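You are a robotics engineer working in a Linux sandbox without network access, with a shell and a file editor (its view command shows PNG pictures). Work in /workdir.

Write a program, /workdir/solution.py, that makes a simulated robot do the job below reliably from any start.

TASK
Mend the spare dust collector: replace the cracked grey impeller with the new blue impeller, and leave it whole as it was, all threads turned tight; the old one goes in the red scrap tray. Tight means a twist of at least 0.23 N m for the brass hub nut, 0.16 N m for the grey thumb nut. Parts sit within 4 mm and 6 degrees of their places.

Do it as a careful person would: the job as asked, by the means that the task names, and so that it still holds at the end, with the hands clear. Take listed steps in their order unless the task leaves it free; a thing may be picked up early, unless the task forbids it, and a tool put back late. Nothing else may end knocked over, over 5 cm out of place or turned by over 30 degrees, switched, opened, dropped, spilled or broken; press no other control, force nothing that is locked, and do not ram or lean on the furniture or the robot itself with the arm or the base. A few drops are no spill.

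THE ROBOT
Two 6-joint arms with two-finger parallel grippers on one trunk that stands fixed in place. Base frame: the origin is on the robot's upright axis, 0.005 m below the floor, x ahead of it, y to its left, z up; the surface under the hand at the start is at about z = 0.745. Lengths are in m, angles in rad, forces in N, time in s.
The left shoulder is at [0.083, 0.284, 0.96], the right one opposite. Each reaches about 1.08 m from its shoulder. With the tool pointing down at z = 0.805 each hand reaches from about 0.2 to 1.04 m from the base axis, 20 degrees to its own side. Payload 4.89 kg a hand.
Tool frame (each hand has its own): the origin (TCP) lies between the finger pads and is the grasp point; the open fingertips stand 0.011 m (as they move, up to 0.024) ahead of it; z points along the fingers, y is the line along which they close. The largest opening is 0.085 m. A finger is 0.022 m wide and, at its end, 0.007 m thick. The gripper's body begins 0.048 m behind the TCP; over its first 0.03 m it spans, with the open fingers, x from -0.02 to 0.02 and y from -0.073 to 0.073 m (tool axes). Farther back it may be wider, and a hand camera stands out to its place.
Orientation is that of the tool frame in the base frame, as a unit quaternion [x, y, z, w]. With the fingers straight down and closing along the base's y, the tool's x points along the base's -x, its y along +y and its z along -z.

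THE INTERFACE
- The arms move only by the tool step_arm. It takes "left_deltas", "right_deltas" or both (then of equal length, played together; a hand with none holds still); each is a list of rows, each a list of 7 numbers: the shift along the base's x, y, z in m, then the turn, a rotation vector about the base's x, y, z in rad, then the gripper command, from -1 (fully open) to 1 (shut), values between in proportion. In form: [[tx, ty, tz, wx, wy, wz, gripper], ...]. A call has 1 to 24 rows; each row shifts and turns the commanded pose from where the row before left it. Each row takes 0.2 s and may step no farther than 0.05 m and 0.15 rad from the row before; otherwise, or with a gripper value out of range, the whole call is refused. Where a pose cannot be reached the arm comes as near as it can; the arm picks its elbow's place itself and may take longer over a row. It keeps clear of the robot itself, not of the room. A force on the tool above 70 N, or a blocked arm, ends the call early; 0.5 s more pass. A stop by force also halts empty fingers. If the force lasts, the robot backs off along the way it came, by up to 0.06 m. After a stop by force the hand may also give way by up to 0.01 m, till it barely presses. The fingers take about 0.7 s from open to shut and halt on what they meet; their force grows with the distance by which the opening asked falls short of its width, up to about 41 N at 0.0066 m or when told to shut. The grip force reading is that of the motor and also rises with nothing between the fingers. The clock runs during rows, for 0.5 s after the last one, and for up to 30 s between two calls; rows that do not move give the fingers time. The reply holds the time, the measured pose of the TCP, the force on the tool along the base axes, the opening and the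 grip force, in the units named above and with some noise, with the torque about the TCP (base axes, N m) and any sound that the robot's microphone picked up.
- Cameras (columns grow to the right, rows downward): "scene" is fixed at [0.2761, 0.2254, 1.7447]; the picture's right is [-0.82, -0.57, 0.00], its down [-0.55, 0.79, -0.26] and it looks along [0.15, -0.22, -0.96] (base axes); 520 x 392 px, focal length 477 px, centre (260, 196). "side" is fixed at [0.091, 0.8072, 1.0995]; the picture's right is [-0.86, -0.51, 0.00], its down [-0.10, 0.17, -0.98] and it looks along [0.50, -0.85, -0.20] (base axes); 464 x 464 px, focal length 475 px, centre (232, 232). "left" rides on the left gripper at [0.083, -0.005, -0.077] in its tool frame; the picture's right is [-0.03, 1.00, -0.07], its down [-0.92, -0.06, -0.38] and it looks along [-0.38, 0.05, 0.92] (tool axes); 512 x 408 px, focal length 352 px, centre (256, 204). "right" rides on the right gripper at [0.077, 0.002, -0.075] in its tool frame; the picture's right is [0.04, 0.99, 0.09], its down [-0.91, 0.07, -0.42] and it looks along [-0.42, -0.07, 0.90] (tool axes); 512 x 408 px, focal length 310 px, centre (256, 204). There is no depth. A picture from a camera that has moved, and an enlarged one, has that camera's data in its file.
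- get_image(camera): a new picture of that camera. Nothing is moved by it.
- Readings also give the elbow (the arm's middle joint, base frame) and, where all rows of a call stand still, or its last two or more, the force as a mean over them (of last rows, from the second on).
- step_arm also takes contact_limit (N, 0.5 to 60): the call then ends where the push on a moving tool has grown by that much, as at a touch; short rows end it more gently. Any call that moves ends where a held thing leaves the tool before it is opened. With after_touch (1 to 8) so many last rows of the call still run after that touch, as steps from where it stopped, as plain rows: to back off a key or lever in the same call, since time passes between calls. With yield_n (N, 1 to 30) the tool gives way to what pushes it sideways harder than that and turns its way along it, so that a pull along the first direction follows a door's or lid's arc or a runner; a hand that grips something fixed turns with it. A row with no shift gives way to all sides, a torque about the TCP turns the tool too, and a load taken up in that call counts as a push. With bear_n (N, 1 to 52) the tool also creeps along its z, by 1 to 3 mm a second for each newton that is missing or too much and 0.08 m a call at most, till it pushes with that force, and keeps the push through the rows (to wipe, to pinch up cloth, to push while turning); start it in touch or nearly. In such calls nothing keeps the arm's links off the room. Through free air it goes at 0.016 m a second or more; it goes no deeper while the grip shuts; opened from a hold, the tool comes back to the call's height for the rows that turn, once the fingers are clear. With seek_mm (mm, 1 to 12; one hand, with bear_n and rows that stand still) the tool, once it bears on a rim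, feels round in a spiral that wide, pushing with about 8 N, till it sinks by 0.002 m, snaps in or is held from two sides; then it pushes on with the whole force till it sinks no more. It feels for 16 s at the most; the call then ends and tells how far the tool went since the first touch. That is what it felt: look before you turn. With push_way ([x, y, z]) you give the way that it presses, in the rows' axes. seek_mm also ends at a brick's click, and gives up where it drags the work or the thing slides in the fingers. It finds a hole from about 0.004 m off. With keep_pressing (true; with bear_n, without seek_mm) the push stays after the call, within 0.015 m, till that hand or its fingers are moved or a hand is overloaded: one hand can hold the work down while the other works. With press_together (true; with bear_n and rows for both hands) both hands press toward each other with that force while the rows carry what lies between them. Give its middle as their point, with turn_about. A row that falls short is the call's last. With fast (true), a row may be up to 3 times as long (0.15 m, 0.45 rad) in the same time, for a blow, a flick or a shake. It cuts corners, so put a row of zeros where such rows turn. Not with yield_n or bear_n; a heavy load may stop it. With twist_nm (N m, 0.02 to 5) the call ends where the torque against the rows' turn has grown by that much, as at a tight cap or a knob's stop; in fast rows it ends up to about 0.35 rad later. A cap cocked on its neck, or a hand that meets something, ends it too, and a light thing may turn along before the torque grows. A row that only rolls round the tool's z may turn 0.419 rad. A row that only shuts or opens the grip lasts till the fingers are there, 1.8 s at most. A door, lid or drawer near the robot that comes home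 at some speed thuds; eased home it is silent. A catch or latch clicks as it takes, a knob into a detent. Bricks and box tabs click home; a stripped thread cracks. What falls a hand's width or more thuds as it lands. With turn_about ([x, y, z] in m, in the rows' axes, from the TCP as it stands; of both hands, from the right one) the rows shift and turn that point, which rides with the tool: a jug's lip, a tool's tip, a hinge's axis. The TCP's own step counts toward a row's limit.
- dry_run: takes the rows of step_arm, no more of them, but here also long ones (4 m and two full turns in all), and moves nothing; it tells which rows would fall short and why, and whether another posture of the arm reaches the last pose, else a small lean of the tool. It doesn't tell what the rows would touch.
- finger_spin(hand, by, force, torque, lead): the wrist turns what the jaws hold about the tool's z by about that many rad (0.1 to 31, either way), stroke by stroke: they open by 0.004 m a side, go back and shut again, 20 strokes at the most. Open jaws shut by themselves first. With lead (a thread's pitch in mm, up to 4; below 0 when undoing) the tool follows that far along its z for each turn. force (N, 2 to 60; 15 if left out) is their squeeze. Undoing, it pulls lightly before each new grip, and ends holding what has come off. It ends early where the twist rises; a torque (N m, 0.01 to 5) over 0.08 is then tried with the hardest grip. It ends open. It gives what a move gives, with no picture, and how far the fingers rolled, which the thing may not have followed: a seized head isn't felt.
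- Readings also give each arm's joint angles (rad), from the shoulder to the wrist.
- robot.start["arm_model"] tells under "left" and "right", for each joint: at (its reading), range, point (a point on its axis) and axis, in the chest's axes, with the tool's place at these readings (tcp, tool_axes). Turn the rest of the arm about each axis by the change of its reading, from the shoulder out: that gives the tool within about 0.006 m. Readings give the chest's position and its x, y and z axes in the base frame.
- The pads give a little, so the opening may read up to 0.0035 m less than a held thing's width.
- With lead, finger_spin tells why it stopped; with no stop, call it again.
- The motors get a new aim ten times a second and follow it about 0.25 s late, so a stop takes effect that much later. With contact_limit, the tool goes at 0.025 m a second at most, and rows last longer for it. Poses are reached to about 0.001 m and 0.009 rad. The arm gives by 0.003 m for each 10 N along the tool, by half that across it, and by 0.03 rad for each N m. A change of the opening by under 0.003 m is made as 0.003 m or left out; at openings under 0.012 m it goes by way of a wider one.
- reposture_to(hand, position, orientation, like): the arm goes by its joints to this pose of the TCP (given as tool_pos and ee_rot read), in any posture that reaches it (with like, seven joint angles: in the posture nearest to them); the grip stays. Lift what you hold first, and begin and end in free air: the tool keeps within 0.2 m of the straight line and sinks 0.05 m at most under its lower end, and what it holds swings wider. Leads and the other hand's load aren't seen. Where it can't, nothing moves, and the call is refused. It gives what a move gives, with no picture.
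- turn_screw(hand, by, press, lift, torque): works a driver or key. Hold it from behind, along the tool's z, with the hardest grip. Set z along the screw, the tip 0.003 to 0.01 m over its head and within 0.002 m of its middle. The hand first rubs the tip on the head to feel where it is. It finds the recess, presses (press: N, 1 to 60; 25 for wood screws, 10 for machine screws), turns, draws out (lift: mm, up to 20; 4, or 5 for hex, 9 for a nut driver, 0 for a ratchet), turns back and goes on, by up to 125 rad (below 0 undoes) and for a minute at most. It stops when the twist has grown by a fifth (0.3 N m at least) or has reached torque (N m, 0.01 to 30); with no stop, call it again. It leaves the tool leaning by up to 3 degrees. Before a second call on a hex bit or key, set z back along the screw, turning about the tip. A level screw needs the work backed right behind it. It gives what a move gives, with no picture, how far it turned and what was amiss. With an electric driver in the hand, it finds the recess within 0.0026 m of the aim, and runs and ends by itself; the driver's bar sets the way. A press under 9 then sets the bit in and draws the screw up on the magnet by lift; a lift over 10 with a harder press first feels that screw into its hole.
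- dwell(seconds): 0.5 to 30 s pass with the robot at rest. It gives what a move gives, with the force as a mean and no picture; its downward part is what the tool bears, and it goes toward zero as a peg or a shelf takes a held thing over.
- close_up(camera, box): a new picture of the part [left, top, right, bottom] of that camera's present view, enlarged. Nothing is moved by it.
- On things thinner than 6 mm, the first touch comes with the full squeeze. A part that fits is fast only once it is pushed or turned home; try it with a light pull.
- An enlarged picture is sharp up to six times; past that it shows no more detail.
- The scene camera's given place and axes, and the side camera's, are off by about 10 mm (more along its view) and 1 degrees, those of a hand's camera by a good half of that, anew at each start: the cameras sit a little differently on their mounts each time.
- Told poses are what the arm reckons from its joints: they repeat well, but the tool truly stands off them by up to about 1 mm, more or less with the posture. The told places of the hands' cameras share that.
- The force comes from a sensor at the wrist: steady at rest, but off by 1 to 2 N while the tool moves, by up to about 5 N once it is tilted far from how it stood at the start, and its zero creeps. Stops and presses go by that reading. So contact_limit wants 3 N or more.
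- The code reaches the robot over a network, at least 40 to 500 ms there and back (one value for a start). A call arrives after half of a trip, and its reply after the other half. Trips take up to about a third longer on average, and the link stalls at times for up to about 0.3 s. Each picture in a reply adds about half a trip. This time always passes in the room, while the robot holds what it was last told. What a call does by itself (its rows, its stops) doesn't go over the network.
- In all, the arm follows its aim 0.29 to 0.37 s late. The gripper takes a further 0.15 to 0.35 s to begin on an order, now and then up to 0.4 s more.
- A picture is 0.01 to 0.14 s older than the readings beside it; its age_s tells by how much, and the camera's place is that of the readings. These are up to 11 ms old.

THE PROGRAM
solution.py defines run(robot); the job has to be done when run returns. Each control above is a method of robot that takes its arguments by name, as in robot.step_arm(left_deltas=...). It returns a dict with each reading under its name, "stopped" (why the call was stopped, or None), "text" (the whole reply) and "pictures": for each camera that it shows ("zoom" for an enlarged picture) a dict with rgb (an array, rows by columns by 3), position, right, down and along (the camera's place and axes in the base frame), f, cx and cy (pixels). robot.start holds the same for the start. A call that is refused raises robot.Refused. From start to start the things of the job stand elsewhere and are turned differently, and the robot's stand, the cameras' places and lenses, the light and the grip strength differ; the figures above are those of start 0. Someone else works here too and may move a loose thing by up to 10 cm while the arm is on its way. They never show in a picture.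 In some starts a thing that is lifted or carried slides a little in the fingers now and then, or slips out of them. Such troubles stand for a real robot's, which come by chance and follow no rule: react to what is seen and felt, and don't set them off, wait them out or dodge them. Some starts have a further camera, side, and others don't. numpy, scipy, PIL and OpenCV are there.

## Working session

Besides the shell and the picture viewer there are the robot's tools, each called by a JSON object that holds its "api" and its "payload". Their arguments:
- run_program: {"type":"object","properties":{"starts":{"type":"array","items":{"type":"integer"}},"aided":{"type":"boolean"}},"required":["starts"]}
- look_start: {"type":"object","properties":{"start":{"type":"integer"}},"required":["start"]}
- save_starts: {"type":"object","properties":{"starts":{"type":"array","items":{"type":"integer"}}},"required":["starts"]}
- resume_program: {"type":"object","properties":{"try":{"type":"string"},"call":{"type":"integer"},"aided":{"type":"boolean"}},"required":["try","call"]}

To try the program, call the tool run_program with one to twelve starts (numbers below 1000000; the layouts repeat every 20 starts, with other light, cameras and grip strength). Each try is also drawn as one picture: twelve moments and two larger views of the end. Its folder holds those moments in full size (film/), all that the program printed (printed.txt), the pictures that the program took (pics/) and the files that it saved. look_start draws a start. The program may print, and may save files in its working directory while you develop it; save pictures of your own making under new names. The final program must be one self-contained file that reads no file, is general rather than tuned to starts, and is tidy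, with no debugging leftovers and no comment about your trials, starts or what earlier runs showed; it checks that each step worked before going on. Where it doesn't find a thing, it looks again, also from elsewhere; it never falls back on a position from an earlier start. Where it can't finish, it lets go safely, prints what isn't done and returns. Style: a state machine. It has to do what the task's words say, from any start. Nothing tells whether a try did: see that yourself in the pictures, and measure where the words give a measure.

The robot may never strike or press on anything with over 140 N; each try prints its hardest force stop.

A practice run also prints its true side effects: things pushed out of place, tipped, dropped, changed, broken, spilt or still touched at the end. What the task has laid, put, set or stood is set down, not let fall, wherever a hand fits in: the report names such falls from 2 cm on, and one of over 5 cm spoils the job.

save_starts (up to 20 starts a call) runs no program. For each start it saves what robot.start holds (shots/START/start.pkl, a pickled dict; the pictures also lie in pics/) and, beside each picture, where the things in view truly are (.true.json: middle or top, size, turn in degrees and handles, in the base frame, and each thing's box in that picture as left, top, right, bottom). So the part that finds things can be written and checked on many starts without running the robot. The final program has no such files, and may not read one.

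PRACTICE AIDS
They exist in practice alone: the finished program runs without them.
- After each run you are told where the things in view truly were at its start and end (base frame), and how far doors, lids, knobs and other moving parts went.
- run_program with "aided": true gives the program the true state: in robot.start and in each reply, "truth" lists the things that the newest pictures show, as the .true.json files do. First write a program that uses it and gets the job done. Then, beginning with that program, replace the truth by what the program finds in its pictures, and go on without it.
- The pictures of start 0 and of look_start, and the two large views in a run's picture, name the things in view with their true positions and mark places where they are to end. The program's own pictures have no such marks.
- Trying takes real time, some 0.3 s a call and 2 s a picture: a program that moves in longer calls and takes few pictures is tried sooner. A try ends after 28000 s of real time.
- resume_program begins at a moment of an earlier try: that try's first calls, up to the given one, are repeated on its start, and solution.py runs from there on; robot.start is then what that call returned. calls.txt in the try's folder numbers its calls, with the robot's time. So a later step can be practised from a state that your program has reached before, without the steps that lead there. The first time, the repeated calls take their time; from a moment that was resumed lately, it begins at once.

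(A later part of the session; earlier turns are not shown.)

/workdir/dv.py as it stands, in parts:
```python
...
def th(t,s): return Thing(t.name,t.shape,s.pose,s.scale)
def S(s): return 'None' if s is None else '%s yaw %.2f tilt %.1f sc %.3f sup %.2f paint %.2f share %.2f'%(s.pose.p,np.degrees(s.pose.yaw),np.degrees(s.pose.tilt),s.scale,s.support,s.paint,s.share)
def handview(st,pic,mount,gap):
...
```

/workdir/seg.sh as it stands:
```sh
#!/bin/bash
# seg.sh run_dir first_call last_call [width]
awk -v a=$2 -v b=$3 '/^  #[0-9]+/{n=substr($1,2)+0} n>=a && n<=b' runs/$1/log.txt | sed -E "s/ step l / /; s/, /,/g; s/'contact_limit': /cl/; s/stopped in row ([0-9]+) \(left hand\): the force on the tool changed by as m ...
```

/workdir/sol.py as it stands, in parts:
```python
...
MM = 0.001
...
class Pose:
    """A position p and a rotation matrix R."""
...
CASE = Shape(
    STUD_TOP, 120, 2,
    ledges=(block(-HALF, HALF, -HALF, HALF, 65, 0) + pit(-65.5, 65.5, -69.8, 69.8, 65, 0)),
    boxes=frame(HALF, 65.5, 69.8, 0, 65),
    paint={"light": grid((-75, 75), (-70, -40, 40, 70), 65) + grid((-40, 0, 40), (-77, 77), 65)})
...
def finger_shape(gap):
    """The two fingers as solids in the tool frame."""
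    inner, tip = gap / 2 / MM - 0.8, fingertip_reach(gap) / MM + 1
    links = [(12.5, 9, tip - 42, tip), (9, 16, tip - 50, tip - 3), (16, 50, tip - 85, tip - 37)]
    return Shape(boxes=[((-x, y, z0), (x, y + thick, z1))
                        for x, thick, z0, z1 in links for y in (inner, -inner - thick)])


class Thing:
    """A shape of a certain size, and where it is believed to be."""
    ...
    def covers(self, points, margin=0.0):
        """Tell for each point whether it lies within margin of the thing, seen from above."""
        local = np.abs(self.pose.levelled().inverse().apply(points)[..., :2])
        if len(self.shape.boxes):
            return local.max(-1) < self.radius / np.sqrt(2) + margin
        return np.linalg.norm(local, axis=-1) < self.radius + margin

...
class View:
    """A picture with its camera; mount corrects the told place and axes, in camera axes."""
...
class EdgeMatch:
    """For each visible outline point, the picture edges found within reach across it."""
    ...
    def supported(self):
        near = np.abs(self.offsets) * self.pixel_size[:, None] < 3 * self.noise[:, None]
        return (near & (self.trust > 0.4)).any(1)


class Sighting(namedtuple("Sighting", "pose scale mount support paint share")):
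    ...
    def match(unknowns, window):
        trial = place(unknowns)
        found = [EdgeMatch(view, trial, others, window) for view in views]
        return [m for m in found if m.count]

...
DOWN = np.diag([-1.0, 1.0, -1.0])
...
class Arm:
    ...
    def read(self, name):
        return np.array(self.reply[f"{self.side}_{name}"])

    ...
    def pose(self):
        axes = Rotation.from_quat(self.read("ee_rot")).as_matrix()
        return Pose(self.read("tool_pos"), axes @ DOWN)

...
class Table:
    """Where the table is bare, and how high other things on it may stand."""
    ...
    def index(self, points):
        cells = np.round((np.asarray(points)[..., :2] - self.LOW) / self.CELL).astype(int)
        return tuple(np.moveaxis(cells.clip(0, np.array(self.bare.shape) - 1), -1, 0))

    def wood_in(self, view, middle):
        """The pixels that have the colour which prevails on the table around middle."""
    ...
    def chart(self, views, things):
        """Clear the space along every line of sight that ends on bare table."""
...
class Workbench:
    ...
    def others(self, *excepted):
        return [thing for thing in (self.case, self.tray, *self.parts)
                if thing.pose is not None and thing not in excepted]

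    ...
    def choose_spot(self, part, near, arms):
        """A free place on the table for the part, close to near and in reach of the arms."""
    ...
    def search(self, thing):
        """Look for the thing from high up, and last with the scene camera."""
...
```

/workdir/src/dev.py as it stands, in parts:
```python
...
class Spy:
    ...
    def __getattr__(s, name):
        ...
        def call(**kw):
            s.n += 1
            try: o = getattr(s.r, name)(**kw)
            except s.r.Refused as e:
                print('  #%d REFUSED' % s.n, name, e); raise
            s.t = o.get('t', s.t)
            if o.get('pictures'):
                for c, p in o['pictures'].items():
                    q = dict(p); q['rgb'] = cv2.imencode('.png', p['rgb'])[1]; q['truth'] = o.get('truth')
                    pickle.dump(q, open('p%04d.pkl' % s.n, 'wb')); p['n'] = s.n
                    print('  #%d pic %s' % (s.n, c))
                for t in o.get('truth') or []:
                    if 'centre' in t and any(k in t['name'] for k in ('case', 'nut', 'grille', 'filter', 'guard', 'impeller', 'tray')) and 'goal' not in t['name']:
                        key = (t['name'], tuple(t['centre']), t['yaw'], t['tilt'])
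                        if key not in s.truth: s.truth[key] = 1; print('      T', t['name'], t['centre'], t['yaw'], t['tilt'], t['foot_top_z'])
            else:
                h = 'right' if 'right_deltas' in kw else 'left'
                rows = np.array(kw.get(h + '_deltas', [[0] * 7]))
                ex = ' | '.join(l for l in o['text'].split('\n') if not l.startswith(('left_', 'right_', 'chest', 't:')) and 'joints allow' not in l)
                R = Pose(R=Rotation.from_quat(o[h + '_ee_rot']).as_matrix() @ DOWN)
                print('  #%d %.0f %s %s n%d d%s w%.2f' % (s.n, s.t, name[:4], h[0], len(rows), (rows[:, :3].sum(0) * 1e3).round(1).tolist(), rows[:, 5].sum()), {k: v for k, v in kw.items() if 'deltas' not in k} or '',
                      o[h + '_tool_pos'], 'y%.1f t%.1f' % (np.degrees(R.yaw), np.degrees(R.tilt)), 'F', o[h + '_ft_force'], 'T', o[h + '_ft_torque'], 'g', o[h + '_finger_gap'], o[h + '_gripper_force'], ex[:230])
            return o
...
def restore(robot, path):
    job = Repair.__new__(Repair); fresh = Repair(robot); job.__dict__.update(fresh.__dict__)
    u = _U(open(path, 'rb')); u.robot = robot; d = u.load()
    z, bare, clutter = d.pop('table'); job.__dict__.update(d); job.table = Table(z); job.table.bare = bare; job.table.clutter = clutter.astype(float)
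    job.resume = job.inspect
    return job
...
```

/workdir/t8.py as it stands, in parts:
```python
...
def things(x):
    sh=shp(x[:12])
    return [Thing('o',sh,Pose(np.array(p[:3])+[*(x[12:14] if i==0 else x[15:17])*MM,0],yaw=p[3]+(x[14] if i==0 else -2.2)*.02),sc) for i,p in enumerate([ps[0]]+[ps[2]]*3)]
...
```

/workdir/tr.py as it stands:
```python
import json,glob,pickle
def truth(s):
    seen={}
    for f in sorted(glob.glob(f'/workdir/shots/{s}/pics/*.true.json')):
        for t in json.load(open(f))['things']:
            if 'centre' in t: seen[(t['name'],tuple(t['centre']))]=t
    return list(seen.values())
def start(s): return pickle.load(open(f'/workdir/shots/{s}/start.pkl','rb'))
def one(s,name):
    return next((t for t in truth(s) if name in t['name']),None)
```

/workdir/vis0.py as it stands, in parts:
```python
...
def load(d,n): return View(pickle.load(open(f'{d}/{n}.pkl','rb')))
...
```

```bash
cd /workdir; n=$(grep -m1 "STATE pick_up take off grille" runs/010_start47/log.txt | sed -E 's/.*call=([0-9]+).*/\1/'); ./seg.sh 010_start47 $((n)) $((n+22)) 175
cat > ld.py <<'E'
"""load pictures of a dev run with finger masks and the calibrated mount"""
import re,glob,pickle,sys,time
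import numpy as np
_src=open('/workdir/sol.py').read()+open('/workdir/src/dev.py').read()
exec(compile(_src,'/workdir/solution_dev','exec'))
fit_logged=fit; fit=_fit
import tr,mont
class Fake:
    Refused=KeyError; start=tr.start(0); n=0; t=0; offline=1
class Run:
    def __init__(s,d):
        s.d='/workdir/runs/'+d; s.pics={}; last={}; state=''; s.log=open(s.d+'/log.txt').read().split('\n'); cam='left'
        for l in s.log:
            if l.startswith('STATE'): state=l[6:l.index(' t=')]
            m=re.match(r'  #(\d+) \d+ \w+ (\w) .*?(\[[-\d., ]+\]) y(\S+) t\S+ F.* g (\S+) ',l)
            if m: last[m[2]]=(Pose(eval(m[3]),yaw=np.radians(float(m[4]))),float(m[5]))
            m=re.match(r'  #(\d+) pic (\w+)',l)
            if m:
                if m[2]!='zoom': cam=m[2]
                s.pics[int(m[1])]=(m[2],state,last.get(cam[0]),cam)
        s.cks=sorted(glob.glob(s.d+'/ck*.pkl'))
        s.mounts={a.side:a.mount for a in s.job(99999).arms} if s.cks else {}
    def job(s,n):
        c=[c for c in s.cks if int(c.split('/ck')[1][:4])<=n] or s.cks[:1]
        return restore(Fake(),c[-1])
    def raw(s,n):
        p=pickle.load(open(s.d+'/p%04d.pkl'%n,'rb')); p['rgb']=cv2.imdecode(p['rgb'],1); p['n']=n; return p
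    def view(s,n):
        p=s.raw(n); kind,state,hand,cam=s.pics[n]; v=View(p,s.mounts.get(cam,np.zeros(6))); v.truth=p['truth']
        if hand: v.hand=hand[0]; v.blockers=[Thing('f',finger_shape(hand[1]),hand[0]@Pose(R=DOWN),1)]
        return v
    def find(s,pat,kind=None): return [n for n,p in s.pics.items() if re.search(pat,p[1]) and kind in(None,p[0])]
def draw(v,things=(),others=(),k=1.0,label=None):
    im=cv2.resize(v.rgb[...,::-1].copy(),None,fx=k,fy=k,interpolation=2)
    for t in things:
        m=EdgeMatch(v,t,[o for o in others if o is not t],MM)
        if not m.count: continue
        for u,ok in zip(m.pixels,m.supported()): cv2.circle(im,tuple(int(x) for x in ((u+.5)*k-.5)*16),14,(0,255,0) if ok else (0,0,255),-1,cv2.LINE_AA,4)
    cv2.putText(im,str(label or v.n),(3,14),0,.5,(0,255,255),1)
    return im
def sheet(ims,cols=4,W=400,H=318):
    ims=[cv2.resize(i,(W,H),interpolation=3) for i in ims]; ims+=[ims[0]*0]*(-len(ims)%cols)
    cv2.imwrite('/workdir/v/m.png',np.vstack([np.hstack(ims[i:i+cols]) for i in range(0,len(ims),cols)]))
def th(t,s): return Thing(t.name,t.shape,s.pose,s.scale)
def S(s): return 'None' if s is None else '%s yaw %.2f tilt %.1f sc %.3f sup %.2f paint %.2f share %.2f'%(s.pose.p,np.degrees(s.pose.yaw),np.degrees(s.pose.tilt),s.scale,s.support,s.paint,s.share)
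E
cat > show.py <<'E'
from ld import *
r=Run(sys.argv[1]); ns=[int(a) for a in sys.argv[2:]]; c=min(4,len(ns)); sheet([draw(r.view(n)) for n in ns],c,400 if c>3 else 512,318 if c>3 else 408)
E
cat > tmap.py <<'E'
from ld import *
ims=[]
for d in sys.argv[2:]:
    r=Run(d); st=int(d.split('start')[1])%20
    c=tr.one(st,'case'); vs=[r.view(n) for n in r.find('chart','left')]+[r.view(n) for n in r.find('measure','left')]
    if r.cks: job=r.job(0); things=job.others(); z=job.table.z
    else: job=None; z=[t for v in vs for t in v.truth if 'case' in t['name']][0]['foot_top_z'][0] if vs[0].truth else .742; things=[Thing('c',CASE,Pose([*c['centre'][:2],z],yaw=np.radians(c['yaw'])))]
    T=Table(z); T.chart(vs,things)
    if sys.argv[1]=='v':
      for v in vs[:5]:
        im=draw(v); im[T.wood_in(v,things[0].pose.p)]//=np.array([1,1,3],np.uint8); ims.append(im)
    im=np.dstack([T.clutter/.3*255]*3).astype(np.uint8); im[T.bare]=(0,130,0)
    for t in things: im[t.covers(T.cells)]=(0,0,255)
    if job:
        job.table=T
        for p in job.parts: p.spot=None
        for p in sorted(job.covers,key=lambda p:-p.radius):
            p.spot=job.choose_spot(p,job.case.pose.p,[job.arm]); im[Thing('',p.shape,p.spot,p.scale).covers(T.cells)]=(255,150,0)
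    ims.append(cv2.resize(im[::-1,::-1],None,fx=3,fy=3,interpolation=0))
sheet(ims,6 if sys.argv[1]=='v' else 4,330 if sys.argv[1]=='v' else 400,250 if sys.argv[1]=='v' else 280)
E
python3 tmap.py v 010_start{40,42,47,53}
```

```text
  #164 pic left
    fit grille #164 dof3 [0.6064 0.1477 0.8222] yaw -123.5 tilt 0.0 sc 1.060 sup 0.99 paint 1.00 share 0.94 moved [0. 0. 0.]
    fit grille #164 dof3 [0.6064 0.1477 0.8222] yaw -123.5 tilt 0.0 sc 1.060 sup 0.99 paint 1.00 share 0.94 moved [ 0. -0.  0.]
STATE pick_up take off grille t=323 call=164 cpu=20
  #165 325 n3 d[0.1,0.2,-70.0] w-0.00  [0.5612,0.1781,0.9185] y56.1 t0.1 F [0.0,0.0,0.2] T [0.02,0.01,-0.03] g 0.0513 0.0 
  #166 pic left
    fit grille #166 dof3 [0.6065 0.1478 0.8222] yaw -123.5 tilt 0.0 sc 1.060 sup 0.96 paint 1.00 share 0.72 moved [0.1 0.1 0. ]
  #167 326 n1 d[0.1,0.1,-27.3] w0.00  [0.5614,0.1776,0.892] y56.1 t0.1 F [-0.1,0.3,-0.2] T [-0.01,0.0,0.0] g 0.0513 0.1 
  #168 327 n1 d[0.4,-0.3,-0.3] w0.01  [0.5627,0.1774,0.8919] y56.6 t0.1 F [0.0,0.4,-0.5] T [-0.05,0.02,-0.01] g 0.0513 0.1 
  #169 328 n1 d[-0.5,-0.1,-0.3] w-0.00  [0.5617,0.1778,0.8908] y56.6 t0.1 F [0.0,0.1,-0.5] T [0.02,0.02,-0.02] g 0.0513 0.0 
  #170 329 n1 d[0.2,-0.4,0.5] w-0.00  [0.5623,0.1765,0.892] y56.6 t0.1 F [-0.5,0.1,-0.6] T [-0.01,-0.06,-0.01] g 0.0513 0.0 
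  #171 329 n1 d[-0.2,0.5,-0.3] w-0.00  [0.5613,0.1769,0.8908] y56.6 t0.4 F [-0.1,0.1,-0.1] T [-0.01,-0.01,0.01] g 0.0513 0.1 
  #172 330 n1 d[0.5,0.2,0.5] w-0.00  [0.5626,0.1775,0.892] y56.6 t0.1 F [-0.1,0.2,-0.4] T [-0.03,0.0,0.0] g 0.0513 0.1 
  #173 332 n6 d[0.0,0.0,-22.7] w0.00 {cl3.0} [0.5626,0.1772,0.8687] y56.6 t0.1 F [0.1,-0.2,-0.7] T [0.04,0.02,0.02] g 0.0513 0.0 
  #174 334 n1 d[0.0,0.0,0.0] w0.00  [0.5617,0.1777,0.8687] y56.6 t0.1 F [0.2,0.6,-0.6] T [-0.04,0.11,-0.02] g 0.03 92.5 
  #175 337 n10 d[0.0,0.0,37.6] w0.00 {cl7} [0.5619,0.1779,0.9072] y56.6 t0.1 F [0.3,-0.1,-1.9] T [0.06,0.11,-0.01] g 0.03 92.6 
STATE lay_down take off grille t=337 call=175 cpu=20
  #176 338 n1 d[0.0,0.0,9.2] w0.00  [0.5616,0.178,0.9157] y56.6 t0.1 F [0.0,0.0,-2.1] T [0.05,0.05,-0.02] g 0.03 92.5 
  #177 339 n5 d[84.1,204.0,0.0] w-0.03  [0.6457,0.3823,0.9161] y55.1 t0.3 F [-0.3,-0.2,-1.9] T [0.1,-0.01,-0.03] g 0.03 92.6 
  #178 341 n4 d[0.0,0.0,-100.6] w-0.00  [0.6455,0.381,0.8153] y55.0 t0.3 F [-0.1,0.5,-1.9] T [-0.02,0.05,0.01] g 0.03 92.6 
  #179 342 n1 d[0.0,0.0,-13.0] w0.00  [0.6464,0.381,0.8023] y55.0 t0.3 F [0.1,0.1,-1.9] T [0.02,0.08,0.0] g 0.03 92.6 
  #180 344 n7 d[0.0,0.0,-20.0] w-0.00 {cl3.0} [0.6464,0.3815,0.7902] y55.0 t0.1 F [0.2,0.2,-1.1] T [0.0,-0.04,0.01] g 0.03 92.9 TOUCH 7
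  #181 345 n1 d[0.0,0.0,0.0] w0.00  [0.6464,0.3816,0.7903] y55.0 t0.1 F [0.3,0.0,-0.4] T [0.02,0.03,-0.02] g 0.0507 0.1 
STATE inspect take off grille t=345 call=181 cpu=20
  #182 347 n4 d[0.3,-0.5,120.1] w-0.00  [0.6465,0.3811,0.9105] y54.5 t0.2 F [-0.1,0.4,0.0] T [-0.03,-0.02,-0.03] g 0.0507 0.0 
  #183 pic left
      T padded grille [0.691,0.349,0.764] -125.0 0 [0.743,0.785]
    fit grille #183 dof3 [0.6907 0.3499 0.7435] yaw -125.1 tilt 0.0 sc 1.060 sup 1.00 paint 1.00 share 0.93 moved [ 0.3 -0.5  0. ]
STATE pick_up take off grille t=347 call=183 cpu=20
  #184 348 n3 d[0.3,-0.5,-70.2] w-0.00  [0.6466,0.38,0.8398] y54.5 t0.3 F [-0.8,0.7,-0.6] T [-0.08,-0.08,0.0] g 0.0507 0.1 
  #185 pic left
    fit grille #185 dof3 [0.6905 0.3498 0.7435] yaw -125.1 tilt 0.0 sc 1.060 sup 0.95 paint 1.00 share 0.72 moved [-0.2 -0.1  0. ]
  #186 350 n1 d[-0.2,-0.1,-27.3] w0.00  [0.6466,0.38,0.8131] y54.5 t0.3 F [-0.4,-0.3,-0.1] T [0.08,-0.05,-0.02] g 0.0507 0.2 Traceback (most recent call last):
  File "/workdir/tmap.py", line 18, in <module>
    p.spot=job.choose_spot(p,job.case.pose.p,[job.arm]); im[Thing('',p.shape,p.spot,p.scale).covers(T.cells)]=(255,150,0)
           ~~~~~~~~~~~~~~~^^^^^^^^^^^^^^^^^^^^^^^^^^^^^
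  File "/workdir/solution_dev", line 1043, in choose_spot
ld.Hopeless: there is no room on the table for the fan guard
```

View /workdir/v/m.png

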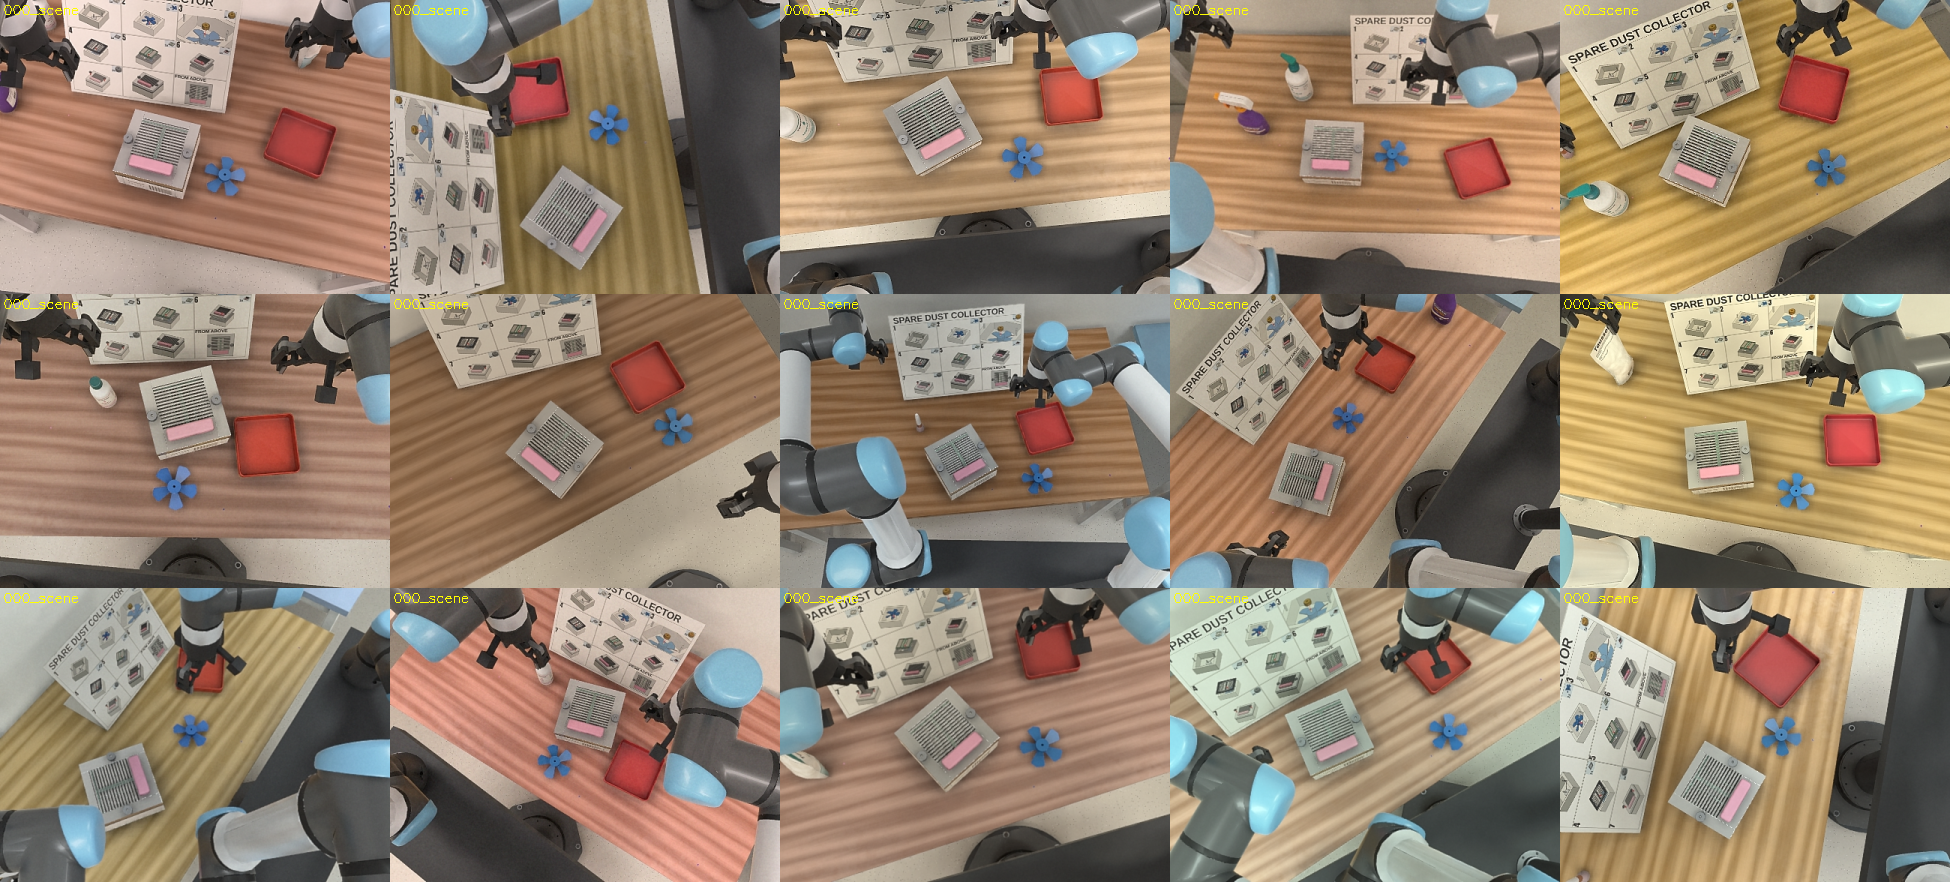

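```bash
cd /workdir && ls && wc -l src/*.py && cat build.sh
```

```text
__pycache__
build.sh
cal.pkl
dv.py
ld.py
lib0.py
lib1.py
mont.py
pics
runs
seg.sh
shots
show.py
sol.py
solution.py
src
start0
t1.py
t2.py
t3.py
t4.py
t5.py
t6.py
t7.py
t8.py
tmap.py
tr.py
v
vis0.py
  361 src/1_geometry.py
  315 src/2_vision.py
  149 src/3_arm.py
   86 src/4_table.py
  279 src/5_job.py
  331 src/6_states.py
   86 src/dev.py
 1607 total
#!/bin/bash
cd /workdir; cat src/[1-9]_*.py > sol.py; cp sol.py solution.py
if [ "$1" = dev ]; then cat src/dev.py >> solution.py; fi
python3 -m py_compile solution.py
```

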